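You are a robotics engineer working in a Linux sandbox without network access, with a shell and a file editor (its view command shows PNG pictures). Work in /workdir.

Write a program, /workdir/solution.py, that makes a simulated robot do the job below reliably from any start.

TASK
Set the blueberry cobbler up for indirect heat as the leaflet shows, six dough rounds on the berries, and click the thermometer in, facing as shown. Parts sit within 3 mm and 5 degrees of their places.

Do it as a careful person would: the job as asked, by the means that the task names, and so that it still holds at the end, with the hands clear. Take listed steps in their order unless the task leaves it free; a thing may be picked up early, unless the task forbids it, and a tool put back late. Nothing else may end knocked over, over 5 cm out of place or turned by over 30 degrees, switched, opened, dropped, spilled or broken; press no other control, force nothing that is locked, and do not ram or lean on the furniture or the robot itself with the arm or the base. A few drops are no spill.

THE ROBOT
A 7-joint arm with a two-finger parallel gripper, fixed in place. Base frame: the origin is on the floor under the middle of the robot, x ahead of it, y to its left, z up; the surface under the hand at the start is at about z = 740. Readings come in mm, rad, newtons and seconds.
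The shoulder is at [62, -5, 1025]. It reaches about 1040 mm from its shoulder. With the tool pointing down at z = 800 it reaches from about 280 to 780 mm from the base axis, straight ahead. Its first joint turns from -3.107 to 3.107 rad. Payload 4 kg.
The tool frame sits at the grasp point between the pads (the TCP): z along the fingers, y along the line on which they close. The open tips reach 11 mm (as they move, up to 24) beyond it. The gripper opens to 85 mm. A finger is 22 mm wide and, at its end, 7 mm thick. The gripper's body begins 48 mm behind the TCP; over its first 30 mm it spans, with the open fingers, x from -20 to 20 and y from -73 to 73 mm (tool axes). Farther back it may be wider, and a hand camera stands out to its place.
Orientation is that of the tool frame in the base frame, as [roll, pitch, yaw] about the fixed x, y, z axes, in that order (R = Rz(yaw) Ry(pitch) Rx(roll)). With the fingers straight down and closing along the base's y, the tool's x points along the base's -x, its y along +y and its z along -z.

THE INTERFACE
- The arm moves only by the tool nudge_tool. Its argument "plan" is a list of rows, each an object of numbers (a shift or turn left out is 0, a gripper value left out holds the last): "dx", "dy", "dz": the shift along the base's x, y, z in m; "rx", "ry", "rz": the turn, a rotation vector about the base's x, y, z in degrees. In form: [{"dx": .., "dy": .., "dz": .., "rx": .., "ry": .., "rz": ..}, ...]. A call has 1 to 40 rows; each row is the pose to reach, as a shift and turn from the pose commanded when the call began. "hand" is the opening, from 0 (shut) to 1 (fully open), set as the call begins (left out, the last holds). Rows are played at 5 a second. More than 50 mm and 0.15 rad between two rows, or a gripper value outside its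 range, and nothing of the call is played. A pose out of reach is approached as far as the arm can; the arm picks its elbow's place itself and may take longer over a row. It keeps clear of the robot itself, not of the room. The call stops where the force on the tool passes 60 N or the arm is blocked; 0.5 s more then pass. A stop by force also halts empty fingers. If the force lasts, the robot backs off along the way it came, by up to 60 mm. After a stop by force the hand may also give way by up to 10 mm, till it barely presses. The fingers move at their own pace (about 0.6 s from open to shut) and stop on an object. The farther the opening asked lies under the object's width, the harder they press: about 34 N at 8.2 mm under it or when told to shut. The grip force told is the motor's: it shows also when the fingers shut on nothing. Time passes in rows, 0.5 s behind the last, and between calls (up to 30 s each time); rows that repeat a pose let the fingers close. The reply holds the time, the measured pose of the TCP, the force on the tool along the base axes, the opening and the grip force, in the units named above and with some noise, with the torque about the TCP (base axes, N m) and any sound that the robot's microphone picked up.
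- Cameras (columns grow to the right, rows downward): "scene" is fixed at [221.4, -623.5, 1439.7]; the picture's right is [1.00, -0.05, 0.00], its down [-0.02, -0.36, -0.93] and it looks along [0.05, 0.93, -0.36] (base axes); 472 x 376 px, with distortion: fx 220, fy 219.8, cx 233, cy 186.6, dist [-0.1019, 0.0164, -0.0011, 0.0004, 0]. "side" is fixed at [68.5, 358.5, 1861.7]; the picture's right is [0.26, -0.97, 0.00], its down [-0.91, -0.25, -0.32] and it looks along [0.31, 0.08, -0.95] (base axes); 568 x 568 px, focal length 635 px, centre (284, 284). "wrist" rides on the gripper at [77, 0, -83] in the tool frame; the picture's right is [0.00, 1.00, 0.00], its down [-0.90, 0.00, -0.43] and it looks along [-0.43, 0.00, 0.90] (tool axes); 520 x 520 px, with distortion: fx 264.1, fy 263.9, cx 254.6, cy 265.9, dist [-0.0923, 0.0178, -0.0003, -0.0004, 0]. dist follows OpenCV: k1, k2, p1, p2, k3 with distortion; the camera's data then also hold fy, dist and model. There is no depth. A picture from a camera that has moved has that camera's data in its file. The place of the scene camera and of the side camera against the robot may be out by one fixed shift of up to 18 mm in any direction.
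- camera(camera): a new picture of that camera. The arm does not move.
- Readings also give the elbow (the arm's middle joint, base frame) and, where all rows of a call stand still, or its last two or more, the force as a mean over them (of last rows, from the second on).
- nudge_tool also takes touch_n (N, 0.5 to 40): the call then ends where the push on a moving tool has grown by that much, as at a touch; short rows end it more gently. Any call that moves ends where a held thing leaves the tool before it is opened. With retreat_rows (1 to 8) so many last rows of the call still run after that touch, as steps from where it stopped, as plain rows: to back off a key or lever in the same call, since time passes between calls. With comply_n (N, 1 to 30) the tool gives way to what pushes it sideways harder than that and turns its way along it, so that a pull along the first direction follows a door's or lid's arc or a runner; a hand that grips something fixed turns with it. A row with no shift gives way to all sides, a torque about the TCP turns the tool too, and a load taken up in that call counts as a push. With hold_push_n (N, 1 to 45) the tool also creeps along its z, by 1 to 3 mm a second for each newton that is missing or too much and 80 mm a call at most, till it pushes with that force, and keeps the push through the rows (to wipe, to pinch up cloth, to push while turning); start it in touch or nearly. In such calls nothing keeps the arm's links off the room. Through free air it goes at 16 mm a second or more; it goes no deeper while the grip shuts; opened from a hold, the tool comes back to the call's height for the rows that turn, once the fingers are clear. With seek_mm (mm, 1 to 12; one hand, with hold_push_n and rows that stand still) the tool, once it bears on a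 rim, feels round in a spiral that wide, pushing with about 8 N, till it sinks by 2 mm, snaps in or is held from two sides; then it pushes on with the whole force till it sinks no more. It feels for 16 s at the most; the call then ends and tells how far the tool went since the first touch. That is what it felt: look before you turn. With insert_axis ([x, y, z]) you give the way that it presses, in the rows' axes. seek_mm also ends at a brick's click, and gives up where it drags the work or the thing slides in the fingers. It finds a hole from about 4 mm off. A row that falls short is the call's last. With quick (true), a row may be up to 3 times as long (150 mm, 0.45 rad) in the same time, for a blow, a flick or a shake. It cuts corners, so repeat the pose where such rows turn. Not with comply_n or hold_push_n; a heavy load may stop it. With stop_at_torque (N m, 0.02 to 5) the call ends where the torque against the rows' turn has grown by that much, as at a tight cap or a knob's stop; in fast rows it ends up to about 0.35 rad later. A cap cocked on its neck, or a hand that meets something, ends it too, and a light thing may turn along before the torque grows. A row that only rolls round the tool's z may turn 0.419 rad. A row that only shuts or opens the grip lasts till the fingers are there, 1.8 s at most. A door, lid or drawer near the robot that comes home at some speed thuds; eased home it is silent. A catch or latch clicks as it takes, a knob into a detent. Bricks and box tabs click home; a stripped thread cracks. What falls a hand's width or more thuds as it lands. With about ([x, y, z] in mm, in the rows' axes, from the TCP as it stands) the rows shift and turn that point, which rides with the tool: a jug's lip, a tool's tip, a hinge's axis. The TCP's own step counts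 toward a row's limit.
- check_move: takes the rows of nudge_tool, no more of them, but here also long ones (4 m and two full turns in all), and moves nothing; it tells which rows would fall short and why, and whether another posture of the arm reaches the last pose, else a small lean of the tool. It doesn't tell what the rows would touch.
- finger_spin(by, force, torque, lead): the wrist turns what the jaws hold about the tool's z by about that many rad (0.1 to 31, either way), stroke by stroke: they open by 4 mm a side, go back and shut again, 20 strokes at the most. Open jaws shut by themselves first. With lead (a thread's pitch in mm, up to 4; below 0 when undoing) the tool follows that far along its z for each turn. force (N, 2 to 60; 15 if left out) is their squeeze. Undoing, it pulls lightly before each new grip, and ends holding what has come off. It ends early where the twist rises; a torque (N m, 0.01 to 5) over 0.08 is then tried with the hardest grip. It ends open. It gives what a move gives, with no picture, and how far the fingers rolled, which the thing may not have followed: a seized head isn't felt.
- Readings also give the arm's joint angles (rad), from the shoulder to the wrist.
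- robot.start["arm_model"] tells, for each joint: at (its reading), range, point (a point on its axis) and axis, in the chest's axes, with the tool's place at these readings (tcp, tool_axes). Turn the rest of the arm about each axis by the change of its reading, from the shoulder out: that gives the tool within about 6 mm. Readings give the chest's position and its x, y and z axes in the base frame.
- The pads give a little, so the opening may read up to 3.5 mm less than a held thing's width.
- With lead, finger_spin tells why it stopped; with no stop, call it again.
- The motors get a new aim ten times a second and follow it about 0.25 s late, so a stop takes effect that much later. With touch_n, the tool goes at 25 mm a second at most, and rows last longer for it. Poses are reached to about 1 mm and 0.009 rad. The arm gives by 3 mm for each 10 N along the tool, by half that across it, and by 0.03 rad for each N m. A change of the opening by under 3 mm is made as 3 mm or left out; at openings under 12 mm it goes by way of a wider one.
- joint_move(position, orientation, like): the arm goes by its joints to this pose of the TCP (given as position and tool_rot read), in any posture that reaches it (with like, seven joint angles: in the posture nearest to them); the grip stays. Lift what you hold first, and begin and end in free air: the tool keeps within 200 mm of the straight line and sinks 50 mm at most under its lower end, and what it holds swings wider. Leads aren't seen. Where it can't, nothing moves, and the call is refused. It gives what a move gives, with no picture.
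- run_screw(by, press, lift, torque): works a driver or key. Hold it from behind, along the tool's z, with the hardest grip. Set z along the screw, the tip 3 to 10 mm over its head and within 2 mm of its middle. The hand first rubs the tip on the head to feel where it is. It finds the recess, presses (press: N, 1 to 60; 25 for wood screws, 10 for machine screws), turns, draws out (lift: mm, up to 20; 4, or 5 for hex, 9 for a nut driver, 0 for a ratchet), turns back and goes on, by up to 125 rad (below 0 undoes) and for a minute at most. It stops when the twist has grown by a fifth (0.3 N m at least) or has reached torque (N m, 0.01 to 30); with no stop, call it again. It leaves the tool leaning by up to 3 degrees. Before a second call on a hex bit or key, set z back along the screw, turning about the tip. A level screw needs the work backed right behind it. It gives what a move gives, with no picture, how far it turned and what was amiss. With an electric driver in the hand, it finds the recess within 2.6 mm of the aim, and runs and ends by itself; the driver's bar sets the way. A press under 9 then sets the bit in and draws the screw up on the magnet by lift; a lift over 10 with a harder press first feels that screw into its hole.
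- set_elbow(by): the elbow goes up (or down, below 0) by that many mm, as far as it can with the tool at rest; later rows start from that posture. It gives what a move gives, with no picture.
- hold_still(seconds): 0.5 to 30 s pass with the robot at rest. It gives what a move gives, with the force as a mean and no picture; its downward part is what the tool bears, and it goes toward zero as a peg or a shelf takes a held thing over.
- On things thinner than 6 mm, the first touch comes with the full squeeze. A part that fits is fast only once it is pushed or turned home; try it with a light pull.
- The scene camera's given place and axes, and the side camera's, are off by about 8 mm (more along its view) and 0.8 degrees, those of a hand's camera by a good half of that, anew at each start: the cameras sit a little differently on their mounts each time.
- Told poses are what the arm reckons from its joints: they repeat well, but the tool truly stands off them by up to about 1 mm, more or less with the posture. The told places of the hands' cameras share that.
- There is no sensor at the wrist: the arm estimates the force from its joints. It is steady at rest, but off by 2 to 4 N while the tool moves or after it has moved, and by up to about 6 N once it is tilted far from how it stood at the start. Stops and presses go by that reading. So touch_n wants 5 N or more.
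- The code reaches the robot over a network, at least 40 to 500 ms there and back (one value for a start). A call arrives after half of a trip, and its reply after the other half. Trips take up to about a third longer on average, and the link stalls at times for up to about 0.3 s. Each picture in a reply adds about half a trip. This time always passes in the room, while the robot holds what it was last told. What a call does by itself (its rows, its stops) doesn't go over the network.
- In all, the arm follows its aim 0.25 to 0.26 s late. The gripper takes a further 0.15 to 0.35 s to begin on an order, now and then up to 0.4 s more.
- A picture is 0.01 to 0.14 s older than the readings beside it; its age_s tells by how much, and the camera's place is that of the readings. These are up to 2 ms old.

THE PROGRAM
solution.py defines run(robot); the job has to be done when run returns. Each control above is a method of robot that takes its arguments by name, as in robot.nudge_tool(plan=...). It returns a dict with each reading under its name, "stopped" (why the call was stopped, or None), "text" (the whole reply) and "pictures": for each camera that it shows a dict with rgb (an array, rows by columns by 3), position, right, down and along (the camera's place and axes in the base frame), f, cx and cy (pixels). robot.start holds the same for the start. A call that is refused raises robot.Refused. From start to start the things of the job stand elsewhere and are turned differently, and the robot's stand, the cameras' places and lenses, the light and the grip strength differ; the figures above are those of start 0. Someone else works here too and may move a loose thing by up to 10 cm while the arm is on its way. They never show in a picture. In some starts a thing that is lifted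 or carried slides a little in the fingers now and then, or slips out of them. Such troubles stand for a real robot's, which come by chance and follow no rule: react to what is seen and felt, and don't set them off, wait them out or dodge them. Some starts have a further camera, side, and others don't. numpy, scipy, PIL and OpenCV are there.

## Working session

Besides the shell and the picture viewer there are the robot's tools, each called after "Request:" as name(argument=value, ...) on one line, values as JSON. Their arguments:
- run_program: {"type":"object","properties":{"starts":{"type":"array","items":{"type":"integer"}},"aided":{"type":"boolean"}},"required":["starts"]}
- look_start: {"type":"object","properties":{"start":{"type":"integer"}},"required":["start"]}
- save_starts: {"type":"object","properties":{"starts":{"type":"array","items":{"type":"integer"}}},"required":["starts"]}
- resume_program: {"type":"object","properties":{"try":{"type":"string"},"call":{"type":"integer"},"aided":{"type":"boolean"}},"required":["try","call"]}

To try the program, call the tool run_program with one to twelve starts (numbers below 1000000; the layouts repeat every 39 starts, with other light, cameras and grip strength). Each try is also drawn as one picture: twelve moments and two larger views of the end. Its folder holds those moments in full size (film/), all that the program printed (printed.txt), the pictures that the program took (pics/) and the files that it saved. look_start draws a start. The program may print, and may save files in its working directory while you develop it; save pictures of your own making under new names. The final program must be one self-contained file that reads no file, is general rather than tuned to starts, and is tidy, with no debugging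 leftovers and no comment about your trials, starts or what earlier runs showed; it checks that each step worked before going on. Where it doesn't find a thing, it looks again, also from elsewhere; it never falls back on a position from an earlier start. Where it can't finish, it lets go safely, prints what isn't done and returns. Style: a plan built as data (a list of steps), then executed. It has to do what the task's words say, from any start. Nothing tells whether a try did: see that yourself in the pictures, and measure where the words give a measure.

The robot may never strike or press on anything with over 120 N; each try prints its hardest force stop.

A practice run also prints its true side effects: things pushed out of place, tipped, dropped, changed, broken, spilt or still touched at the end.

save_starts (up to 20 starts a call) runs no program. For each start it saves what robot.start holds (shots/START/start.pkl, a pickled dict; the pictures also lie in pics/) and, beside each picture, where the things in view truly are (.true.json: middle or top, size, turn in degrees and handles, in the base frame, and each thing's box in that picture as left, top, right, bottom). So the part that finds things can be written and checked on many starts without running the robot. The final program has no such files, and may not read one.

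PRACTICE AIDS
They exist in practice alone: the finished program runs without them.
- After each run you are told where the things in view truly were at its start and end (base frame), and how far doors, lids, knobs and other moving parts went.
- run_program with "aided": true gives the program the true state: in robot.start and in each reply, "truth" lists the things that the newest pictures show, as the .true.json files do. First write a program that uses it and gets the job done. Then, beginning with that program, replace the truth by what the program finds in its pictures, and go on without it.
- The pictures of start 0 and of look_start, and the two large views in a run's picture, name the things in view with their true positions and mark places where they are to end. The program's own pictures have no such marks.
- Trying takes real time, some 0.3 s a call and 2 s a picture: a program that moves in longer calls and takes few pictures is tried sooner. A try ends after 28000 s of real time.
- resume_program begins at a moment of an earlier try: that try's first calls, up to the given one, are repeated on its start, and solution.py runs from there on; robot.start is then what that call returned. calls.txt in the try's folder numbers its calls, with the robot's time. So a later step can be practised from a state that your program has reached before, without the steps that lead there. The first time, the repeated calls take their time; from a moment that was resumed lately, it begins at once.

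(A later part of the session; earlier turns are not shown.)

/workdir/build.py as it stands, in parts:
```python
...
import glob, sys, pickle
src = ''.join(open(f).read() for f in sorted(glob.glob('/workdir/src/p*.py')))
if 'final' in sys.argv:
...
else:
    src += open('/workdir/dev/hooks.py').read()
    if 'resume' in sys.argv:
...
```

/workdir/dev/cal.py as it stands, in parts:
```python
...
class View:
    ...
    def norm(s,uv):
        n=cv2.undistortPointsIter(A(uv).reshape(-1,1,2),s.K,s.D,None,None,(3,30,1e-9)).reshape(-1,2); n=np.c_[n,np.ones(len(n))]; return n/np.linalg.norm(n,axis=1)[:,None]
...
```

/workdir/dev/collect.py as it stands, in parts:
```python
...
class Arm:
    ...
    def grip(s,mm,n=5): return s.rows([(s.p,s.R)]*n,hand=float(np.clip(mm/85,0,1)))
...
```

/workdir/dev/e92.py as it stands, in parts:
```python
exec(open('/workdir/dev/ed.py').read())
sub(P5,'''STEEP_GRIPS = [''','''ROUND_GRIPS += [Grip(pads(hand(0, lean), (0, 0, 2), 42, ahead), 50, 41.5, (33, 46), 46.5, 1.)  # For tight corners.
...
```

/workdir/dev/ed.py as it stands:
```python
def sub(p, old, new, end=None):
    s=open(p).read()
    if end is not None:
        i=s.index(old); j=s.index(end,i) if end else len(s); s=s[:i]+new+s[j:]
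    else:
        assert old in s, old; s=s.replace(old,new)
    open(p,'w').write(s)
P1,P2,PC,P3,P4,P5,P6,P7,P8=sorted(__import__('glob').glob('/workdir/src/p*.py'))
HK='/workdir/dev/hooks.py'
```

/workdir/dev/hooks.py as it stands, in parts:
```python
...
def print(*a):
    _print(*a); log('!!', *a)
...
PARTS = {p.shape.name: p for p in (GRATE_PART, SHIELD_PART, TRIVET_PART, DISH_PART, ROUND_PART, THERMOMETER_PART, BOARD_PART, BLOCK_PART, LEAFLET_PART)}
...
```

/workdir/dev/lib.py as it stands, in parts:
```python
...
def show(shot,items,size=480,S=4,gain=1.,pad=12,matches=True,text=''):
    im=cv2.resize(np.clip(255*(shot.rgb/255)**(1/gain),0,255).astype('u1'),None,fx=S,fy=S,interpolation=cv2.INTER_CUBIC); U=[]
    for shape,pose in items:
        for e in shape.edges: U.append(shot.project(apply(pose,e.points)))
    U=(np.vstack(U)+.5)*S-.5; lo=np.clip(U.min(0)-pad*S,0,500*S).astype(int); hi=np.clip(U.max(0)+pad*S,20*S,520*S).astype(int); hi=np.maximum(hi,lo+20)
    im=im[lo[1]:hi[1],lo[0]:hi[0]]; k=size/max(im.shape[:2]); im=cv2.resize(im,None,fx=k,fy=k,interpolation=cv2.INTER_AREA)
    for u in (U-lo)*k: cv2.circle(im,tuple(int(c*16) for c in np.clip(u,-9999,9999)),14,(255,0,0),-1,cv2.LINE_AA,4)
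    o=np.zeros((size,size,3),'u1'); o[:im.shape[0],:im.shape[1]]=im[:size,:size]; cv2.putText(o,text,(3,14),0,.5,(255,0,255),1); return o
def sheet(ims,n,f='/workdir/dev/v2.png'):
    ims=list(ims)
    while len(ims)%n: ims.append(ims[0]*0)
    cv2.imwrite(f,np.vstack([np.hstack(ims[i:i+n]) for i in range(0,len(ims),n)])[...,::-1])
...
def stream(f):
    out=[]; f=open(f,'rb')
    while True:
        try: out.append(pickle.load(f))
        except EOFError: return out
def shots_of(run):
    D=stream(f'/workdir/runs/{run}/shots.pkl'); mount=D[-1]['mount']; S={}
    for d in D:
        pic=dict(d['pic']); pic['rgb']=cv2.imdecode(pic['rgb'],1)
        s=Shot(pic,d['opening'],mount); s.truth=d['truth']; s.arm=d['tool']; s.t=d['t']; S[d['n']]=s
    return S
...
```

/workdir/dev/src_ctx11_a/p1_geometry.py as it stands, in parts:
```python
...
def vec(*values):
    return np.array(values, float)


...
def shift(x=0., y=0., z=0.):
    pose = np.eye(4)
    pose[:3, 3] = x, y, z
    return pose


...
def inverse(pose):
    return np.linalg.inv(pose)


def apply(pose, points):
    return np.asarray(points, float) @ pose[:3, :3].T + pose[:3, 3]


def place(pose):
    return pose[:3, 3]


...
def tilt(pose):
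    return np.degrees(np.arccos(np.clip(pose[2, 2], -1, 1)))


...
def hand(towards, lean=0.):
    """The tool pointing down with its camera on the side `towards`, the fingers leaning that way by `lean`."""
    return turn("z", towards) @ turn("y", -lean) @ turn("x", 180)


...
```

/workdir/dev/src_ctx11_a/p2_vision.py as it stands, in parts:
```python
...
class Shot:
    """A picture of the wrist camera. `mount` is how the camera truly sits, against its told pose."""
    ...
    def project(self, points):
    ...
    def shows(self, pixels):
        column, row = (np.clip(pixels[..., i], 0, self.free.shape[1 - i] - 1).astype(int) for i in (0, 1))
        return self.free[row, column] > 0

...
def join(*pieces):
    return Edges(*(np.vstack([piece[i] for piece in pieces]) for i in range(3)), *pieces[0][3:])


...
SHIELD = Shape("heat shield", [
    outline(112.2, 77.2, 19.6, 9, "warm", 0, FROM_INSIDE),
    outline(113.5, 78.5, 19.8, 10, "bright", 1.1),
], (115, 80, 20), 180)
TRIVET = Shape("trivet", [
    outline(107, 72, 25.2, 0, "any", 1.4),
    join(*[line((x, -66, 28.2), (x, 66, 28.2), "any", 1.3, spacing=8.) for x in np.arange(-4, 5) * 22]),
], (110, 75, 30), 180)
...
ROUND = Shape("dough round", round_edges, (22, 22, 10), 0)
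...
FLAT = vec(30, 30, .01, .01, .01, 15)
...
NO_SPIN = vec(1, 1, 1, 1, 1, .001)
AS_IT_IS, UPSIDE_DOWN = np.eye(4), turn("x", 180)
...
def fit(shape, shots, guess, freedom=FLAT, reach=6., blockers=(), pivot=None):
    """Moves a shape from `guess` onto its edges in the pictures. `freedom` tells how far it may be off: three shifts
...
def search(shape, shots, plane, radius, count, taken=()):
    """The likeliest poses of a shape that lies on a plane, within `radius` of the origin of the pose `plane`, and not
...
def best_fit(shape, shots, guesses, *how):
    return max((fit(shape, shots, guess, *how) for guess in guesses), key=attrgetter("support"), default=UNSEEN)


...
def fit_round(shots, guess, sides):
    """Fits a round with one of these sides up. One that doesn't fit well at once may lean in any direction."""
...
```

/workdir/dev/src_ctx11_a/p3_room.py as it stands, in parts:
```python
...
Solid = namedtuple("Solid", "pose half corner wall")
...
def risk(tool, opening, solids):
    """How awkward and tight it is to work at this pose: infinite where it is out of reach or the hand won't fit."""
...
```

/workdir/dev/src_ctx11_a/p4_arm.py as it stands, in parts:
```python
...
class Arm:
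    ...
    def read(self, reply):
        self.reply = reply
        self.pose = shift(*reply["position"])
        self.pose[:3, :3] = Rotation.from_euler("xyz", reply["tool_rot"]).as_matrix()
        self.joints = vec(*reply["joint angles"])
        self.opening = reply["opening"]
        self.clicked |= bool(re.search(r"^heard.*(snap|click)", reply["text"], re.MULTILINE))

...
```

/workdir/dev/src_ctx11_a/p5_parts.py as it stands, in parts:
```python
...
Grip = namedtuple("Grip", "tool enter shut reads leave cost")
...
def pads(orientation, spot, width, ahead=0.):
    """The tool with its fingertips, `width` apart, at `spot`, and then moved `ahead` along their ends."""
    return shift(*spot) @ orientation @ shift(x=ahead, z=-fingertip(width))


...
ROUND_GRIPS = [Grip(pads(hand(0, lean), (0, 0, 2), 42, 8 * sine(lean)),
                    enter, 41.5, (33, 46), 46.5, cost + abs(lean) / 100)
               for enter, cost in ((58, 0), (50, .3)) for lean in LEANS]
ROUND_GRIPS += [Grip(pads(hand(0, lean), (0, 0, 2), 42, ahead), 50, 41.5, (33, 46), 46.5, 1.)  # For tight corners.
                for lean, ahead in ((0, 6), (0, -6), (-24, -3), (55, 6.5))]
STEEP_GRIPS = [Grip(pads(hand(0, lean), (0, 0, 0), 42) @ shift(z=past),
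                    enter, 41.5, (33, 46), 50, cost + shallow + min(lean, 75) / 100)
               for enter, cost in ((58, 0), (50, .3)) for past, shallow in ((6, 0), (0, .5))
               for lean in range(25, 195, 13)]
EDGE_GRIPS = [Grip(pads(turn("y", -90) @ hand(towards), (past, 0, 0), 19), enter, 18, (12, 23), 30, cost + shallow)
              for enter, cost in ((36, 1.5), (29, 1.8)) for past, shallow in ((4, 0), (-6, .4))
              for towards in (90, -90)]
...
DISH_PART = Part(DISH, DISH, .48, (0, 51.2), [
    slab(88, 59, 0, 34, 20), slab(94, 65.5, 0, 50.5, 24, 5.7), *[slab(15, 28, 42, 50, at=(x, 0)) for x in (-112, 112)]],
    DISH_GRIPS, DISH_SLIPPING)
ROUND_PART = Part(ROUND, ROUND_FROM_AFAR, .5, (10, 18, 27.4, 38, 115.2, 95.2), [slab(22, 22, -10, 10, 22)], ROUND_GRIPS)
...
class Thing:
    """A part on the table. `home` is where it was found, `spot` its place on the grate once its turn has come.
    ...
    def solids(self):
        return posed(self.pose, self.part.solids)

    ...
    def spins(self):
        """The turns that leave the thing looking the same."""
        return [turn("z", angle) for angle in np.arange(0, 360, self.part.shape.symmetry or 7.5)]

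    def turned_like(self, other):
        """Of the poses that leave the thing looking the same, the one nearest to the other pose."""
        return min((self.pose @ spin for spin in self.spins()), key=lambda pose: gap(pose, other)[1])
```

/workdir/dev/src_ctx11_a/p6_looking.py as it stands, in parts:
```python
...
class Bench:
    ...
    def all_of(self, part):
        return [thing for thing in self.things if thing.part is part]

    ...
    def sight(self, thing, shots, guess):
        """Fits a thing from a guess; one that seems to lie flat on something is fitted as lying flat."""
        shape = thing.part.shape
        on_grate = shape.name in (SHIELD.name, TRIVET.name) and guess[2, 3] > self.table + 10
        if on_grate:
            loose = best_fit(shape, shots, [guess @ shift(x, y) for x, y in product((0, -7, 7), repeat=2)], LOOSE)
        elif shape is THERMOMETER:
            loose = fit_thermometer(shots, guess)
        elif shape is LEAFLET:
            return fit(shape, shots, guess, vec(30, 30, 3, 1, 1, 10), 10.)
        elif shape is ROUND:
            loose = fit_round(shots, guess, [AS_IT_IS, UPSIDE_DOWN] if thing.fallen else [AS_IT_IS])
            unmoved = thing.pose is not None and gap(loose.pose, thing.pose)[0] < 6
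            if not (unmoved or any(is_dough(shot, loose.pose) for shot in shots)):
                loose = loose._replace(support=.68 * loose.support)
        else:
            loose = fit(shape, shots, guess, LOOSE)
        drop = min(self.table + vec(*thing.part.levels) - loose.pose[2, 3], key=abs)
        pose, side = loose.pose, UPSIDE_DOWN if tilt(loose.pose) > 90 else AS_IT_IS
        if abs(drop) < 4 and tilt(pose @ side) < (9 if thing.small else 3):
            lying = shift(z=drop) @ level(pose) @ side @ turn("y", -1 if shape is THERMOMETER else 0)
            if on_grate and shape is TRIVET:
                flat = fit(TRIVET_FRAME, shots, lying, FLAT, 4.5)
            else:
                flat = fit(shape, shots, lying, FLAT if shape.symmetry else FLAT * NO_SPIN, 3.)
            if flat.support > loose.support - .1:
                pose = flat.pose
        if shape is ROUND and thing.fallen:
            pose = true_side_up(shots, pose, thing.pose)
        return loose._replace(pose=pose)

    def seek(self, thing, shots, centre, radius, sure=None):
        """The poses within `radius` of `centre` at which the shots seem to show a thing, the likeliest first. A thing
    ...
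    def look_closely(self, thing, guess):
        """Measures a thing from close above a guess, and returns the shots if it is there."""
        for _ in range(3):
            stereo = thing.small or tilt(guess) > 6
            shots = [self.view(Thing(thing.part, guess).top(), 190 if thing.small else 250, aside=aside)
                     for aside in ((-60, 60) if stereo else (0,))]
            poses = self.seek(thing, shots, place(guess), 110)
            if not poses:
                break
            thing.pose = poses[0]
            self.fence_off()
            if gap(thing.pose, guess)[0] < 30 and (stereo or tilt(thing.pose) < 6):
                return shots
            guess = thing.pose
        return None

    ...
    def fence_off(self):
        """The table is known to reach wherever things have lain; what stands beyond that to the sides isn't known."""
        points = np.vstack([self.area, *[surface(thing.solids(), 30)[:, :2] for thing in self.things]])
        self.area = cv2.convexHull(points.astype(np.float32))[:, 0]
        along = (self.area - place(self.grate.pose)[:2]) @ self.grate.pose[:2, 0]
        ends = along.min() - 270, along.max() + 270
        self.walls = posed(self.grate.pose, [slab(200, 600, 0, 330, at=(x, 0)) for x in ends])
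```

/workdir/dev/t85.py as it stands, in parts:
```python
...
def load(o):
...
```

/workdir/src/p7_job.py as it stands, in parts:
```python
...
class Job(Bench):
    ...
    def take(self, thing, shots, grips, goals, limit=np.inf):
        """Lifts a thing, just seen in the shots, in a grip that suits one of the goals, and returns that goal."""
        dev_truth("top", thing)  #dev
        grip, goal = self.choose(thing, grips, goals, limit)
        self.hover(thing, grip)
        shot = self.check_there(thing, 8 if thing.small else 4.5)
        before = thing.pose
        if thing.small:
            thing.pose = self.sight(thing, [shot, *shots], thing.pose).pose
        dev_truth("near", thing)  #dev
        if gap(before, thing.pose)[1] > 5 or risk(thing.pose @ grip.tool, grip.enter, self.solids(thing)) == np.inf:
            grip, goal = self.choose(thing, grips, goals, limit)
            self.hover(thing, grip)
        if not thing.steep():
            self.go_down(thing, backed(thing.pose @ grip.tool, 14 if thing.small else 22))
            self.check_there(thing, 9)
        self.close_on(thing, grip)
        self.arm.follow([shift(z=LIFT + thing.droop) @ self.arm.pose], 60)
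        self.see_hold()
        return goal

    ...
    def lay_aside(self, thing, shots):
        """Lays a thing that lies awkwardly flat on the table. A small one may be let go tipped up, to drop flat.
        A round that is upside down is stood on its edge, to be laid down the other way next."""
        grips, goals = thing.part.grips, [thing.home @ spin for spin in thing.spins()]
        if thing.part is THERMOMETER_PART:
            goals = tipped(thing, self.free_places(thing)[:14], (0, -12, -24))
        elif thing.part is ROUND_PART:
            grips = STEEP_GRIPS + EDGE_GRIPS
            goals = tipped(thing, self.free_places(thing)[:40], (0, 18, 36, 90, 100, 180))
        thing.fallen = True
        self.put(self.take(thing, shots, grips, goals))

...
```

View /workdir/dev/v2.png

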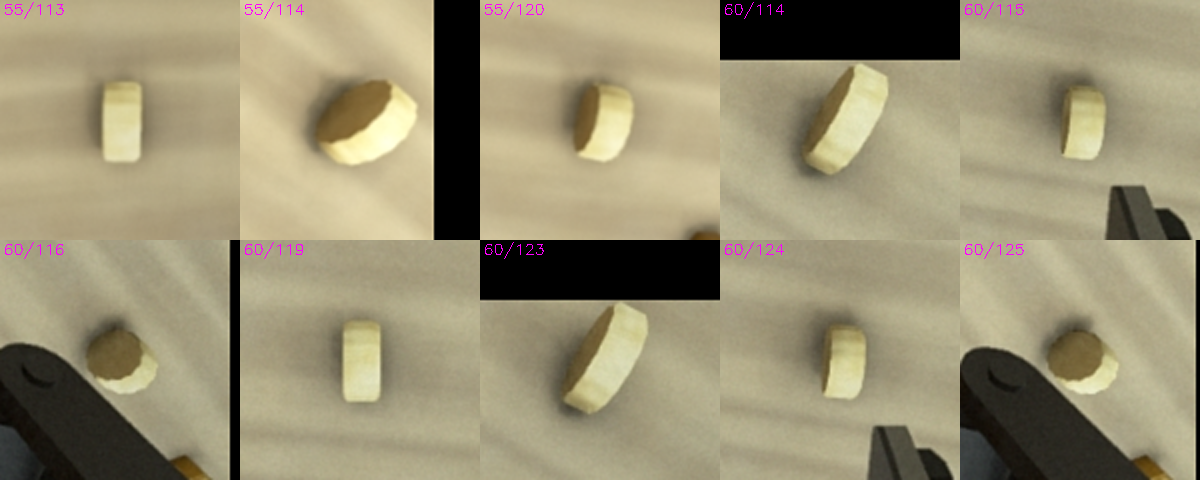

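```bash
cd /workdir; sed -n 250,258p src/p6_looking.py; cat > dev/t102.py <<'E'
exec(open('/workdir/dev/lib.py').read())
for run,p in (('059_start55',(433,-438,762)),('059_start60',(452,-339,762))):
    S=shots_of(run); L=open(f'/workdir/runs/{run}/log.txt').read().splitlines()
    i=max(k for k,l in enumerate(L) if 'DROP' in l); print('\n'.join(l[:150] for l in L[i-2:i+16]))
    import re
    n=[int(re.search(r'#(\d+)',l).group(1)) for l in L[:i] if re.search(r'#\d+',l)][-1]
    for k in range(n,min(n+26,max(S)+1)):
        s=S[k]; u=s.project(vec(*p)[None]); print(k,place(s.arm).round(),round(180-tilt(s.arm)),u.round()[0] if s.shows(u).all() else '-',end=' | ')
    print()
    st=stream(f'/workdir/runs/{run}/states.pkl')[-1]; print(st['area'].reshape(-1,2).round()); print([(w[0][:3,3].round(),w[1]) for w in st['walls']])
E
python3 dev/t102.py; sed -n 1,86p src/p3_room.py
```

```text
                    raise Trouble(f"a {thing.name} isn't to be found")

    def fence_off(self):
        """The table is known to reach wherever things have lain; what stands beyond that to the sides isn't known."""
        points = np.vstack([self.area, *[surface(thing.solids(), 30)[:, :2] for thing in self.things]])
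        self.area = cv2.convexHull(points.astype(np.float32))[:, 0]
        along = (self.area - place(self.grate.pose)[:2]) @ self.grate.pose[:2, 0]
        ends = along.min() - 270, along.max() + 270
        self.walls = posed(self.grate.pose, [slab(200, 600, 0, 330, at=(x, 0)) for x in ends])
  way 20.00
    nudge 255.70 None (heard: thud)  (0.20 0.15) (0.90 -0.30 -0.10) 52.50 0.00
  DROP dough round 13 [-81.3 -92.  135.2]
  lost 46.50 0.10
!! the front middle dough round the dough round isn't in the fingers
    seek dough round (0.88 0.29 0.29 0.25 0.25 0.22)
    seek dough round (0.89 0.88 0.88 0.88 0.88 0.65)
    seek dough round (0.83 0.83 0.76 0.71 0.71 0.61)
    seek dough round (0.93 0.92 0.92 0.33 0.24 0.24)
  #45 top dough round [564.   97.8 757.9] tilt 180.0 err [-0.  -0.2 -0.1] yaw 0.0 truetilt 180
  way 20.00
  grip dough round lean 168 (0.75 1.87)
  #46 there dough round 65 0.80 (0.28 0.58)
  #46 near dough round [564.   97.8 757.9] tilt 180.0 err [ 0.  -0.2 -0.1] yaw 0.0 truetilt 180
  shut 42.00 1.30 (-0.10 -1.60 2.00) [0.1 0.2 0.9]
  way 20.00
    elbow (477.00 8.90 965.10) [ 0.1  1.7  1.6  1.  -0.5  1.5 -1.6]
  lowered [0. 0. 0.] [-0.2  0.4 -1.1] 2.20 42.00 1.00
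40 [707. 184. 794.] 9 - | 41 [645. -13. 980.] 10 [509. 401.] | 42 [636. 107. 979.] 10 - | 43 [640.  46. 986.] 10 - | 44 [509.  31. 851.] 10 - | 45 [487. 149. 852.] 10 - | 46 [566. 100. 823.] 12 - | 47 [ 389. -392.  984.] 10 [252. 191.] | 48 [ 441. -178.  949.] 10 [486. 195.] | 49 [476. -63. 950.] 10 - | 50 [862. 147. 953.] 28 - | 51 [724. 286. 977.] 16 - | 52 [495.  90. 985.] 10 - | 53 [ 279. -115.  985.] 10 - | 54 [ 483. -346.  984.] 10 [341. 230.] | 55 [648. -50. 985.] 10 - | 56 [889. -97. 894.] 27 - | 57 [908. -13. 824.] 28 - | 58 [ 390. -391.  985.] 10 [253. 191.] | 59 [ 443. -176.  947.] 10 [488. 195.] | 60 [477. -60. 946.] 10 - | 61 [861. 146. 953.] 28 - | 62 [723. 285. 978.] 16 - | 63 [494.  90. 984.] 10 - | 64 [ 280. -116.  984.] 10 - | 65 [ 483. -346.  985.] 10 [340. 230.] | 
[[1158. -123.]
 [1067.  161.]
 [1053.  180.]
 [ 997.  238.]
 [ 978.  257.]
 [ 845.  383.]
 [ 828.  387.]
 [ 631.  302.]
 [ 354.  -56.]
 [ 322. -100.]
 [ 276. -166.]
 [ 270. -186.]
 [ 270. -186.]
 [ 271. -236.]
 [ 404. -473.]
 [ 552. -485.]
 [ 843. -413.]
 [ 927. -336.]
 [1137. -143.]
 [1158. -124.]
 [1158. -124.]
 [1158. -124.]]
[(array([1194.,  423.,  905.]), array([200., 600., 165.])), (array([ 153., -603.,  905.]), array([200., 600., 165.]))]
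  shut 40.30 1.80 (-1.30 -1.10 -0.70) [ 0.1 -0.1  0.3]
  way 20.00
  DROP dough round 18 [ 45.8 -59.  135.2]
  lost 46.00 0.10
!! the front right dough round the dough round isn't in the fingers
    seek dough round (0.97 0.96 0.93 0.90 0.39 0.31)
    seek dough round (0.86 0.85 0.39 0.27 0.25 0.25)
  #71 top dough round [716.8 -63.4 834.4] tilt 180.0 err [-0.2 -0.4 -0.6] yaw 0.0 truetilt 180
  way 18.50
  grip dough round lean 155 (1.25 1.60)
  #72 there dough round 69 0.80 (0.74 0.86)
  #72 near dough round [717.  -63.4 834.4] tilt 180.0 err [ 0.  -0.4 -0.6] yaw 0.0 truetilt 180
  shut 41.60 1.20 (-0.10 1.40 0.10) [ 0.7 -0.6  0.5]
  way 18.41
    elbow (458.00 134.10 1058.00) [ 0.4  1.5  1.4  1.3 -0.3  1.3 -1.6]
    elbow (459.90 128.10 996.90) [ 0.3  1.6  1.3  1.2 -0.4  1.3 -1.7]
    nudge 463.30 stopped in row 3: the held thing left the tool; th ()  (1.10 0.48) (-1.50 1.10 -0.80) 41.60 1.30
  lowered [0. 0. 0.] [-0.4 -0.8 -1.6] -0.80 41.60 1.30
67 [586.  44. 795.] 0 - | 68 [602. -78. 979.] 10 [442. 342.] | 69 [607.  42. 978.] 10 [515. 341.] | 70 [ 650. -117.  919.] 10 - | 71 [662.   3. 920.] 10 - | 72 [718. -54. 904.] 25 - | 73 [ 405. -299.  984.] 10 [250. 189.] | 74 [864. 170. 938.] 34 - | 75 [747. 315. 976.] 16 - | 76 [517. 118. 984.] 10 - | 77 [299. -91. 984.] 10 [417.  28.] | 78 [ 503. -319.  983.] 10 [288. 265.] | 79 [671. -21. 984.] 10 [465. 377.] | 80 [224. -81. 865.] 17 - | 81 [208. 108. 866.] 17 - | 82 [ 405. -300.  984.] 10 [249. 189.] | 83 [864. 168. 938.] 34 - | 84 [747. 315. 977.] 16 - | 85 [517. 117. 984.] 10 - | 86 [299. -91. 984.] 10 [417.  30.] | 87 [ 503. -319.  984.] 10 [288. 265.] | 88 [671. -21. 984.] 10 [464. 376.] | 89 [ 405. -299.  984.] 10 [249. 190.] | 90 [864. 170. 938.] 34 - | 91 [747. 314. 977.] 16 - | 92 [518. 117. 985.] 10 - | 
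[[1101.   97.]
 [1100.   98.]
 [1088.  121.]
 [1038.  191.]
 [ 988.  261.]
 [ 970.  280.]
 [ 847.  397.]
 [ 830.  397.]
 [ 829.  397.]
 [ 647.  265.]
 [ 472.   99.]
 [ 467.   94.]
 [ 292. -141.]
 [ 284. -160.]
 [ 279. -211.]
 [ 453. -399.]
 [ 720. -484.]
 [ 783. -427.]
 [1039. -199.]
 [1039. -198.]
 [1101.   97.]]
[(array([1197.,  436.,  904.]), array([200., 600., 165.])), (array([ 211., -538.,  904.]), array([200., 600., 165.]))]


# ---------------------------------------------------------------------------------------------------- room to move

# A box with round upright corners; with a `wall`, only a ring of that thickness.
Solid = namedtuple("Solid", "pose half corner wall")


def slab(a, b, bottom, top, corner=0., wall=0., at=(0, 0)):
    return Solid(shift(*at, (bottom + top) / 2), vec(a, b, (top - bottom) / 2), corner, wall)


def posed(pose, solids):
    return [solid._replace(pose=pose @ solid.pose) for solid in solids]


def box_distance(excess):
    return np.linalg.norm(np.maximum(excess, 0), axis=-1) + np.minimum(excess.max(-1), 0)


def distance(solid, points):
    """How far the points lie outside a solid; inside it, below 0."""
    excess = abs((points - place(solid.pose)) @ solid.pose[:3, :3]) - solid.half
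    sideways = box_distance(excess[..., :2] + solid.corner) - solid.corner
    if solid.wall:
        sideways = abs(sideways + solid.wall / 2) - solid.wall / 2
    return box_distance(np.stack([sideways, excess[..., 2]], -1))


def clearances(points, solids, horizon=60.):
    """The least distance of the points from each of the solids, as far as the horizon."""
    points = points.reshape(-1, 3)
    gaps = []
    for solid in solids:
        reach = abs(solid.pose[:3, :3]) @ solid.half + horizon
        near = points[(abs(points - place(solid.pose)) < reach).all(1)]
        gaps.append(min(distance(solid, near).min(), horizon) if len(near) else horizon)
    return np.array(gaps)


def surface(solids, spacing):
    """Points all over the outside of the solids."""
    clouds = []
    for solid in solids:
        ticks = [np.linspace(-half, half, int(np.ceil(2 * half / spacing)) + 1) for half in solid.half]
        points = np.stack(np.meshgrid(*ticks), -1).reshape(-1, 3)
        points = points[(abs(points) > solid.half - 1e-6).any(1)]
        inner = np.clip(points[:, :2], solid.corner - solid.half[:2], solid.half[:2] - solid.corner)
        beyond = points[:, :2] - inner
        points[:, :2] = inner + unit(beyond) * np.minimum(np.linalg.norm(beyond, axis=1, keepdims=True), solid.corner)
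        clouds.append(apply(solid.pose, points))
    return np.vstack(clouds)


HAND_BODY = surface([slab(46, 46, -350, -78, 46), slab(21, 17, -115, -77, at=(82, 0)),
                     slab(20, 20, -130, -85, at=(-37, 0)), slab(40, 46, -180, -125, 15, at=(40, 0))], 24)


@lru_cache
def hand_points(opening):
    """Points all over the hand, in the tool's frame."""
    sections = finger_sections(opening)
    sections = np.vstack([sections, (sections[1:] + sections[:-1]) / 2])
    return np.vstack([HAND_BODY, [(x * half, side * y, z) for z, half, *ys in sections for y in np.linspace(*ys, 3)
                                  for x in (-1, -.5, 0, .5, 1) for side in (-1, 1)]])


def swept(poses, points):
    return np.array([apply(pose, points) for pose in poses])


def backed(tool, by):
    """The tool drawn back as nearly upwards as it can go without the pads moving across their faces."""
    closing = tool[:3, 1]
    return shift(*by * unit(UP - closing[2] * closing)) @ tool


def risk(tool, opening, solids):
    """How awkward and tight it is to work at this pose: infinite where it is out of reach or the hand won't fit."""
    slack = min(ease(tool), ease(backed(tool, 60)))
    if slack < -.2:
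        return np.inf
    gaps = clearances(apply(tool, hand_points(opening)), solids, 25.)
    if gaps.min() < 0:
        return np.inf
    return np.exp(-gaps / 3).sum() + .3 * np.exp(-slack / .1) + .02 * abs(joints_for(tool)[6])
```

```bash
cd /workdir; sed -n 405,427p src/p2_vision.py; grep -n "^ROUND\b\|^ROUND_\|^STEEP\|^AS_IT_IS\|^UPSIDE" -A3 src/p[12]*.py | head -50; grep -n "def finger_sections" -A14 src/p1*.py; grep -n "def hand(" -A6 src/p1*.py; head -30 dev/t67.py
```

```text
def true_side_up(shots, pose, before):
    """Which way up a fallen round is: told by its face where it lies flat, by how it was before where it stands."""
    upright = pose if tilt(pose) < 90 else pose @ UPSIDE_DOWN
    if tilt(upright) < 1:
        over = shows_underside(shots, upright)
    else:
        over = tilt(upright) > STEEP and upright[:3, 2] @ before[:3, 2] < 0
    return upright @ UPSIDE_DOWN if over else upright


def tumbled(shape, shots, foot, radius):
    """Likely poses of a large part that has fallen and may lean on something, near a point on the table."""
    sightings = []
    for height, slope in product((15, 35, 55, 75), (0, 12, 24, 36)):
        for angle in np.linspace(0, 360, max(slope // 2, 1), endpoint=False):
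            plane = shift(*foot + height * UP) @ turn(turn("z", angle)[:3, 0], slope)
            sightings += [fit(shape, shots, guess, LOOSE, 8.) for guess in search(shape, shots[:1], plane, radius, 1)]
    sightings.sort(key=attrgetter("support"), reverse=True)
    return [fit(shape, shots, sighting.pose, LOOSE, 12.).pose for sighting in sightings[:10]]


src/p2_vision.py:140:ROUND_BODY = np.vstack([arc((0, 0, z), radius, "dough").points for z, radius in ((-10, 21.3), (2, 22.6), (10, 20.5))])
src/p2_vision.py-141-
src/p2_vision.py-142-
src/p2_vision.py-143-def round_edges(eye):
--
src/p2_vision.py:186:ROUND = Shape("dough round", round_edges, (22, 22, 10), 0)
src/p2_vision.py:187:ROUND_FROM_AFAR = ROUND._replace(edges=[arc((0, 0, 9.5), 21, "dough")])
src/p2_vision.py:188:ROUND_ON_EDGE = Shape("round on its edge", [outline(11, 22, 0, 5, "dough")], (11, 22, 0), 180)
src/p2_vision.py:189:ROUND_FACE = ROUND._replace(edges=[arc((0, 0, 10), 20.9, "dough", 0, (-np.inf, -.22), spacing=1.),
src/p2_vision.py-190-                                   arc((0, 0, 10), 20.3, "bright", 0, (.15, np.inf), spacing=1.)])
src/p2_vision.py-191-DIAL = Shape("dial", [arc((0, 0, 7), 21.3, "any")], (23, 23, 7), 0)
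src/p2_vision.py-192-STEM = [line((25, 0, 0), (34, 0, 0), "any", 3.8, spacing=.7), line((42, 0, 0), (51, 0, 0), "any", 2.8, spacing=.7),
--
src/p2_vision.py:219:AS_IT_IS, UPSIDE_DOWN = np.eye(4), turn("x", 180)
src/p2_vision.py:220:STEEP = 40.
src/p2_vision.py-221-
src/p2_vision.py-222-
src/p2_vision.py-223-def hidden(eye, points, blockers):
158:def finger_sections(opening):
159-    """Cross-sections of a finger and its linkage: z, half the width in x, inner y and outer y."""
160-    y, z = opening / 2, fingertip(opening)
161-    return np.array([(z, 11, y, y + 7), (z - 3.6, 11, y, y + 7), (z - 10, 11, y, y + 13.5), (z - 32, 11, y, y + 14),
162-                     (z - 38, 14, y, y + 17), (z - 56, 14, y - 4, y + 31), (-62, 20, 0, y / 2 + 52), (-78, 20, 0, 45)])
148:def hand(towards, lean=0.):
149-    """The tool pointing down with its camera on the side `towards`, the fingers leaning that way by `lean`."""
150-    return turn("z", towards) @ turn("y", -lean) @ turn("x", 180)
151-
152-
153-def fingertip(opening):
154-    """How far the fingertips reach beyond the TCP."""
"""one thing shifted by up to 100 mm, planned at its turn: t67 FIRST LAST"""
import sys,time; A=sys.argv[1:]; sys.argv=sys.argv[:1]
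exec(open('/workdir/dev/t25.py').read().split("if __name__=='__main__':")[0])
def setup(seed):
    R=np.random.default_rng(seed); j=layout(seed%39); F=j.front()
    if not j.all_of(LEAFLET_PART): j.things.append(Thing(LEAFLET_PART,F@shift(R.uniform(-100,100),R.uniform(126,168),3)@turn('z',R.uniform(-8,8))))
    if not j.all_of(BLOCK_PART): j.things.append(Thing(BLOCK_PART,F@shift(-255,-215,0)))
    j.fence_off(); board=(j.all_of(BOARD_PART) or [None])[0]
    k=int(R.choice([0,0,1,2,3,3,4,4])); part=[SHIELD_PART,TRIVET_PART,DISH_PART,ROUND_PART,THERMOMETER_PART][k]
    if not j.all_of(part): return None
    for p in [SHIELD_PART,TRIVET_PART,DISH_PART][:k]:
        for t in j.all_of(p): t.spot=(0,0); t.pose=j.grate.pose@shift(*STACK+(0,0,p.levels[-1]))
    if k==4: j.things=[t for t in j.things if t.part is not ROUND_PART]
    L=j.all_of(part); t=L[R.integers(len(L))]
    others=[s for o in j.things if o is not t and (o is not board or not t.small) for s in o.solids()]
    for _ in range(200):
        p=place(t.pose)+R.uniform(40,100)*turn('z',R.uniform(0,360))[:3,0]
        on=t.small and board and distance(board.solids()[0],vec(*p[:2],744))<0
        P=shift(*p[:2],740+t.part.levels[0]+(8 if on else 0))@turn('z',yaw(t.pose))
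        pts=surface(posed(P,t.part.solids),6); loc=apply(inverse(F),pts)
        if clearances(pts,others).min()>2 and loc[:,1].min()>-290 and loc[:,0].min()>-450: t.pose=P; break
    else: return None
    j.fence_off()
    return j,t,others
if __name__=='__main__':
  for seed in range(int(A[0]),int(A[1])):
    r=setup(seed)
    if not r: continue
    j,t,others=r; out=[]; fake(j,out); p=place(t.pose); info='r %.0f y-b %.0f room %.0f loc %s'%(np.hypot(*(p-SHOULDER)[:2]),wrap(yaw(t.pose)-bearing(p)),clearances(surface(t.solids(),8),others).min(),apply(inverse(j.front()),p)[:2].round())
    try:
```

```bash
cd /workdir; cat > dev/t103.py <<'E'
"""grip coverage for a round lying flat anywhere in its cell of the dish"""
import glob,pickle,sys
exec(''.join(open(f).read() for f in sorted(glob.glob('/workdir/src/p*.py')))); exec(open('/workdir/dev/hooks.py').read())
def log(*a): pass
def state(run):
    f=open(f'/workdir/runs/{run}/states.pkl','rb')
    while True:
        try: s=pickle.load(f)
        except EOFError: break
    j=Job.__new__(Job); j.table=s['table']; j.area=s['area'].reshape(-1,2); j.walls=[Solid(*w) for w in s['walls']]; j.things=[]
    for n,pose,spot in s['things']:
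        t=Thing(PARTS[n],pose); t.spot=spot; j.things.append(t)
    j.grate=j.things[0]; return j
def fits(j,t,grips):
    S=[s for s in j.solids(t) if np.linalg.norm(place(s.pose)-place(t.pose))<np.linalg.norm(s.half)+330]
    for i,g in enumerate(grips):
        if any(risk(t.pose@sp@g.tool,g.enter,S)<np.inf for sp in t.spins()): return i
    return -1
G=lambda lean,z,ahead,enter:Grip(pads(hand(0,lean),(0,0,z),42,ahead),enter,41.5,(33,46),46.5,1.)
SETS={'now':ROUND_GRIPS,'a':[G(0,2,a,48) for a in (0,7,-7)],'b':[G(0,4,a,48) for a in (0,7,-7)],'c':[G(l,5.5,a,48) for l,a in ((0,0),(0,7),(0,-7))],'d':[G(0,7,0,50)]}
def one(a):
    run,spot,dx,dy=a; j=state(run); D=j.all_of(DISH_PART)[0]; D=D.turned_like(j.grate.pose)
    for t in j.all_of(ROUND_PART): t.pose=D@shift(*t.spot,44)
    t=next(t for t in j.all_of(ROUND_PART) if t.spot==spot); t.pose=t.pose@shift(dx,dy)
    if min(np.linalg.norm(place(o.pose)-place(t.pose)) for o in j.all_of(ROUND_PART) if o is not t)<44: return ' '
    return next((k[0] for k,g in SETS.items() if fits(j,t,g)>=0),'#')
if __name__=='__main__':
    from multiprocessing import Pool
    xs=range(-12,11,2); ys=range(10,-13,-2)
    with Pool(4) as p:
        for run in sys.argv[1:]:
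            M=[np.array(p.map(one,[(run,spot,x,y*np.sign(spot[1])) for y in ys for x in xs])).reshape(len(ys),-1) for spot in ((56,28),(0,28),(56,-28),(0,-28))]
            print(run); print('\n'.join(' | '.join(''.join(m[i]).replace('n','.') for m in M) for i in range(len(ys))))
E
nproc; time python3 dev/t103.py 059_start43 059_start56
```

```text
2
059_start43
............ | ............ | ............ | ............
............ | ............ | ddb.....add. | ddb.........
............ | ............ | aaa.....aad. | aaa.........
............ | ............ | ..........a. | ............
............ | ............ | ............ | ............
............ |  ........... |  ........... | ............
............ | ............ | ............ | ............
............ | ............ | ............ | ............
............ | ............ | ...........b | ............
............ | ............ | ...........d | ............
............ | ............ | ...........d | ............
...... ..... | ...... ..... | ...... ..... | ...... .....
059_start56
............ | ............ | ............ | ............
............ | ............ | .........dd. | ............
............ | ............ | ............ | ............
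............ | ............ | ............ | ............
............ | ............ | ............ | ............
............ | ............ |  ........... | ............
............ | ............ | ............ | ............
............ | ............ | ............ | ............
............ | ............ | ............ | ............
............ | ............ | ............ | ............
............ | ............ | ............ | ............
...... ..... | ............ | ...... ..... | ............
real	1m7.093s
user	2m10.695s
sys	0m0.164s
```

```bash
cd /workdir; python3 - <<'E'
import json,glob,numpy as np
from collections import defaultdict
D=defaultdict(list)
for n in range(39):
    T={}
    for f in glob.glob(f'shots/{n}/pics/*.true.json'):
        for t in json.load(open(f))['things']: T[(t['name'],tuple(t['centre']))]=t
    g=next((t for t in T.values() if 'baking' in t['name']),None)
    if not g: continue
    a=np.radians(g['yaw']); R=np.array([[np.cos(a),np.sin(a)],[-np.sin(a),np.cos(a)]])
    if (R@(np.array(g['centre'][:2])-(60,0)))[1]<0: R=-R
    for t in T.values(): D[t['name']].append(np.r_[R@(np.array(t['centre'][:2])-g['centre'][:2]),t.get('foot_top_z',[0,0])[1]-740,max(t['size'][:2])])
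for k,v in D.items():
    v=np.array(v); print('%-24s n%3d x %5d..%5d y %5d..%5d top %4d size %d'%(k,len(v),v[:,0].min(),v[:,0].max(),v[:,1].min(),v[:,1].max(),v[:,2].max(),v[:,3].max()))
E
cat > dev/t104.py <<'E'
exec(open('/workdir/dev/lib.py').read())
S=shots_of('059_start47'); ims=[]
for a in (144,147):
    sh=[S[a],S[a+1]]; g=shift(512,411,835.2)
    L=fit_round(sh,g,[AS_IT_IS]); F=fit(ROUND,sh,g,FLAT*NO_SPIN,3.); F2=fit(ROUND,sh,shift(*place(L.pose)[:2],835.2),FLAT*NO_SPIN,3.)
    print(L.support,place(L.pose),tilt(L.pose),F.support,place(F.pose),F2.support,place(F2.pose))
    ims+=[show(s,[(ROUND._replace(edges=ROUND.edges(apply(inverse(P),s.eye))),P)],300,pad=25) for P in (L.pose,F.pose) for s in sh]
sheet(ims,4)
E
python3 dev/t104.py
```

```text
iron baking grate        n 39 x     0..    0 y     0..    0 top   34 size 292
heat shield              n 39 x  -362.. -255 y   -59..   68 top   20 size 230
wire trivet              n 39 x   286..  427 y     5..  211 top   30 size 219
blueberry dish           n 39 x   240..  415 y  -228.. -134 top   52 size 255
dough round              n234 x  -395..  263 y  -293..   39 top   39 size 44
grate thermometer        n 39 x  -402..   40 y  -288..  -53 top   58 size 46
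floured board            n 32 x   -41..   39 y  -218.. -180 top    8 size 230
leaflet                  n  9 x   -43..  115 y   221..  258 top  265 size 420
wooden block             n 15 x  -273.. -217 y  -245.. -202 top   22 size 60
gas valve                n 27 x   567..  602 y  -192..   37 top   48 size 30
sealing washer           n  8 x   655..  686 y  -187..   -7 top   24 size 23
peg board                n  1 x   663..  663 y   -86..  -86 top   26 size 170
0.863013698630137 [512.65 409.6  835.31] 0.6301260194248646 0.8639455782312925 [512.62 409.6  835.2 ] 0.8561643835616438 [512.63 409.6  835.2 ]
0.8231292517006803 [512.94 409.78 834.77] 1.8801079794451359 0.8082191780821918 [512.92 409.94 835.2 ] 0.815068493150685 [512.92 409.94 835.2 ]
```

View /workdir/dev/v2.png

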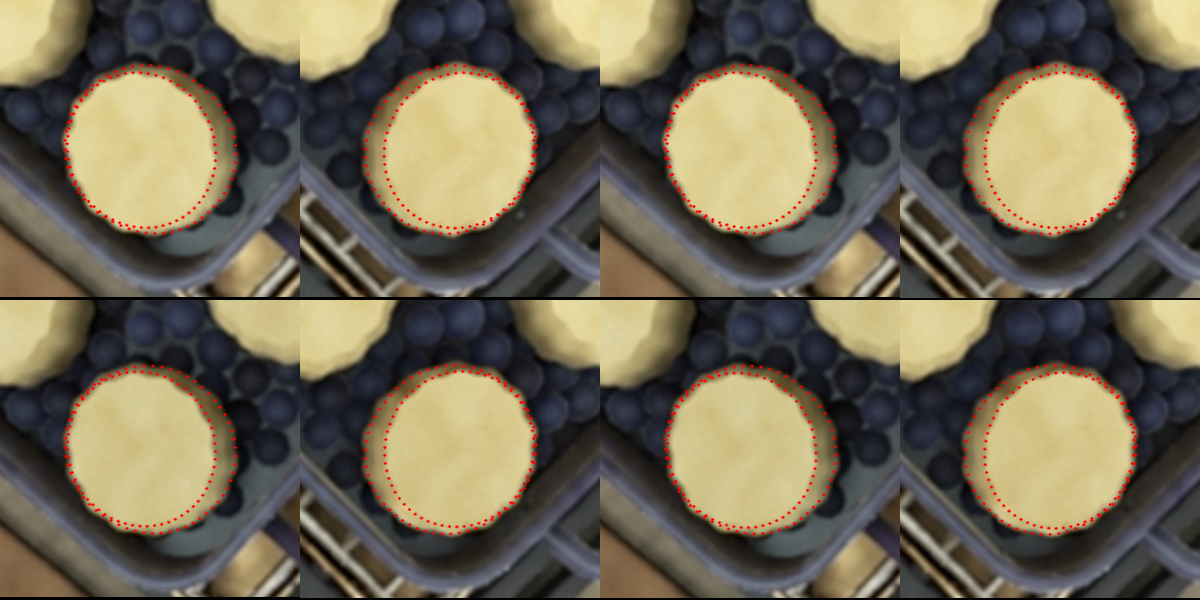

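```bash
cd /workdir; grep -n -B3 "#145 top\|#148 top\|#151 top" runs/059_start47/log.txt | cut -c1-120; cat > dev/t105.py <<'E'
exec(open('/workdir/dev/t103.py').read().split("def fits")[0])
def stream(f):
    out=[]; f=open(f,'rb')
    while True:
        try: out.append(pickle.load(f))
        except EOFError: return out
def shots_of(run):
    D=stream(f'/workdir/runs/{run}/shots.pkl'); mount=D[-1]['mount']; S={}
    for d in D:
        pic=dict(d['pic']); pic['rgb']=cv2.imdecode(pic['rgb'],1)
        s=Shot(pic,d['opening'],mount); s.truth=d['truth']; s.arm=d['tool']; S[d['n']]=s
    return S
if __name__=='__main__':
    S=shots_of('059_start47'); j=state('059_start47'); t=next(t for t in j.all_of(ROUND_PART) if t.spot==(56,-28)); t.fallen=True
    t.pose=shift(512.6,409.6,835.2)
    _fit=fit
    def fit(shape,shots,guess,*a,**k):
        r=_fit(shape,shots,guess,*a,**k)
        if r.support>.7 and shape is ROUND and len(a)==2 and a[1]==3.: _print('   flat',round(r.support,2),place(r.pose))
        return r
    _s=Job.sight
    def sight(self,th,sh,g):
        r=_s(self,th,sh,g)
        if r.support>.7: _print('sight',round(r.support,2),place(r.pose),round(tilt(r.pose),1),'guess',place(g),round(tilt(g)))
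        return r
    Job.sight=sight
    P=j.seek(t,[S[144],S[145]],place(t.pose),110); _print(place(P[0]),tilt(P[0]))
E
python3 dev/t105.py
```

```text
338-== a look over the six rounds t 950.50
339-  grate 0.91 (0.22 0.07)
340-    seek dough round (0.91 0.90 0.36 0.32 0.28 0.28)
341:  #145 top dough round [512.7 409.5 833.4] tilt 8.0 err [ 0.7 -1.5 -1.6] yaw 0.0 truetilt 0
342-!! ok over the six rounds:  way to take the dough round
343-  grate 0.90 (0.20 0.00)
344-    seek dough round (0.89 0.89 0.32 0.31 0.29 0.27)
345:  #148 top dough round [513.  409.7 832.7] tilt 7.6 err [ 1.  -1.3 -2.3] yaw 0.0 truetilt 0
346-!! ok over the six rounds:  way to take the dough round
347-  grate 0.91 (0.30 0.04)
348-    seek dough round (0.91 0.91 0.37 0.34 0.27 0.27)
349:  #151 top dough round [512.9 409.7 833.5] tilt 7.8 err [ 0.9 -1.3 -1.5] yaw 0.0 truetilt 0
   flat 0.82 [512.7 409.7 834.4]
sight 0.87 [512.7 409.7 834.4] 0.0 guess [512.6 409.6 835.2] 0
sight 0.91 [512.7 409.5 833.4] 7.9 guess [511.5 408.5 834.4] 0
[512.7 409.5 833.4] 7.939722983739923
```

```bash
cd /workdir; python3 - <<'E'
exec(open('/workdir/dev/ed.py').read())
sub(P6,'''        on_grate = shape.name in (SHIELD.name, TRIVET.name) and guess[2, 3] > self.table + 10
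''','''        on_grate = shape.name in (SHIELD.name, TRIVET.name) and guess[2, 3] > self.table + 10
        sides = [AS_IT_IS, UPSIDE_DOWN] if thing.fallen else [AS_IT_IS]
''')
sub(P6,'loose = fit_round(shots, guess, [AS_IT_IS, UPSIDE_DOWN] if thing.fallen else [AS_IT_IS])','loose = fit_round(shots, guess, sides)')
sub(P6,'''            else:
                flat = fit(shape, shots, lying, FLAT if shape.symmetry else FLAT * NO_SPIN, 3.)
            if flat.support > loose.support - .1:
''','''            elif shape is ROUND:
                flat = best_fit(shape, shots, [lying @ side for side in sides], FLAT * NO_SPIN, 3.)
            else:
                flat = fit(shape, shots, lying, FLAT, 3.)
            if flat.support > loose.support - (.15 if shape is ROUND else .1):
''')
sub(P6,'''            stereo = thing.small or tilt(guess) > 6
''','''            stereo = thing.small or tilt(guess) > 6
            self.fence_off(place(guess))
''')
sub(P6,'''    def fence_off(self):
        """The table is known to reach wherever things have lain; what stands beyond that to the sides isn't known."""
''','''    def fence_off(self, *sights):
        """The table is known to reach wherever things have lain; what stands beyond that to the sides isn't known.
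        Room is left for the hand to look down on the given points."""
''')
sub(P6,'''        along = (self.area - place(self.grate.pose)[:2]) @ self.grate.pose[:2, 0]
''','''        lengthwise = self.grate.pose[:2, 0]
        reached = np.vstack([self.area, *[sight[:2] + by * lengthwise for sight in sights for by in (-110, 110)]])
        along = (reached - place(self.grate.pose)[:2]) @ lengthwise
''')
sub(P7,'''            thing.pose = self.sight(thing, [shot, *shots], thing.pose).pose
''','''            closer = self.sight(thing, [shot, *shots], before).pose
            thing.pose = closer @ UPSIDE_DOWN if thing.part is ROUND_PART and closer[:3, 2] @ before[:3, 2] < 0 else closer
''')
sub(P5,'''ROUND_GRIPS += [Grip(pads(hand(0, lean), (0, 0, 2), 42, ahead), 50, 41.5, (33, 46), 46.5, 1.)  # For tight corners.
                for lean, ahead in ((0, 6), (0, -6), (-24, -3), (55, 6.5))]
''','''ROUND_GRIPS += [Grip(pads(hand(0, lean), (0, 0, 2), 42, ahead), 50, 41.5, (33, 46), 46.5, 1.)  # For tight corners.
                for lean, ahead in ((0, 6), (0, -6), (-24, -3), (55, 6.5))]
ROUND_GRIPS += [Grip(pads(hand(0), (0, 0, height), 42, ahead), 49, 41.5, (33, 46), 46.5, height / 2)  # Beside a wall.
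                for height, ahead in ((5, 6), (5, -6), (7, 0))]
UNDERSIDE_GRIPS = [grip._replace(tool=UPSIDE_DOWN @ grip.tool, cost=grip.cost + 2) for grip in ROUND_GRIPS]
''')
sub(P7,'grips = STEEP_GRIPS + EDGE_GRIPS','grips = STEEP_GRIPS + EDGE_GRIPS + UNDERSIDE_GRIPS')
E
grep -n "fence_off" src/*.py; python3 dev/t105.py; sed -i "s/^SETS=.*/SETS={'now':ROUND_GRIPS}/" dev/t103.py; python3 dev/t103.py 059_start43 059_start48
```

```text
src/p6_looking.py:171:            self.fence_off(place(guess))
src/p6_looking.py:178:            self.fence_off()
src/p6_looking.py:235:        self.fence_off()
src/p6_looking.py:256:    def fence_off(self, *sights):
   flat 0.82 [512.7 409.7 834.4]
sight 0.87 [512.7 409.7 834.4] 0.0 guess [512.6 409.6 835.2] 0
   flat 0.81 [512.6 409.7 834.4]
sight 0.91 [512.6 409.7 834.4] 0.0 guess [511.5 408.5 834.4] 0
[512.6 409.7 834.4] 1.567320072462458e-05
059_start43
............ | ............ | ............ | ............
............ | ............ | ............ | ............
............ | ............ | ............ | ............
............ | ............ | ............ | ............
............ | ............ | ............ | ............
............ |  ........... |  ........... | ............
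............ | ............ | ............ | ............
............ | ............ | ............ | ............
............ | ............ | ............ | ............
............ | ............ | ............ | ............
............ | ............ | ............ | ............
...... ..... | ...... ..... | ...... ..... | ...... .....multiprocessing.pool.RemoteTraceback: 
"""
Traceback (most recent call last):
  File "/workdir/dev/t103.py", line 23, in one
    for t in j.all_of(ROUND_PART): t.pose=D@shift(*t.spot,44)
                                            ~~~~~^^^^^^^^^^^^
TypeError: Value after * must be an iterable, not NoneType
"""

The above exception was the direct cause of the following exception:

Traceback (most recent call last):
  File "/workdir/dev/t103.py", line 32, in <module>
    M=[np.array(p.map(one,[(run,spot,x,y*np.sign(spot[1])) for y in ys for x in xs])).reshape(len(ys),-1) for spot in ((56,28),(0,28),(56,-28),(0,-28))]
                ~~~~~^^^^^^^^^^^^^^^^^^^^^^^^^^^^^^^^^^^^^^^^^^^^^^^^^^^^^^^^^^^^^^^
TypeError: Value after * must be an iterable, not NoneType
```

```bash
cd /workdir; python3 - <<'E'
import cv2,numpy as np,glob
ims=[]
for n in (0,3,6,9,14,16):
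    im=cv2.imread(f'shots/{n}/pics/000_scene.png') if glob.glob(f'shots/{n}/pics/000_scene.png') else cv2.imread(glob.glob(f'shots/{n}/pics/*scene.png')[0])
    im=cv2.resize(im,(472,376)); cv2.putText(im,str(n),(3,14),0,.5,(255,0,255),1); ims.append(im)
cv2.imwrite('dev/v2.png',np.vstack([np.hstack(ims[:3]),np.hstack(ims[3:])]))
E
```

```text
(no output)
```

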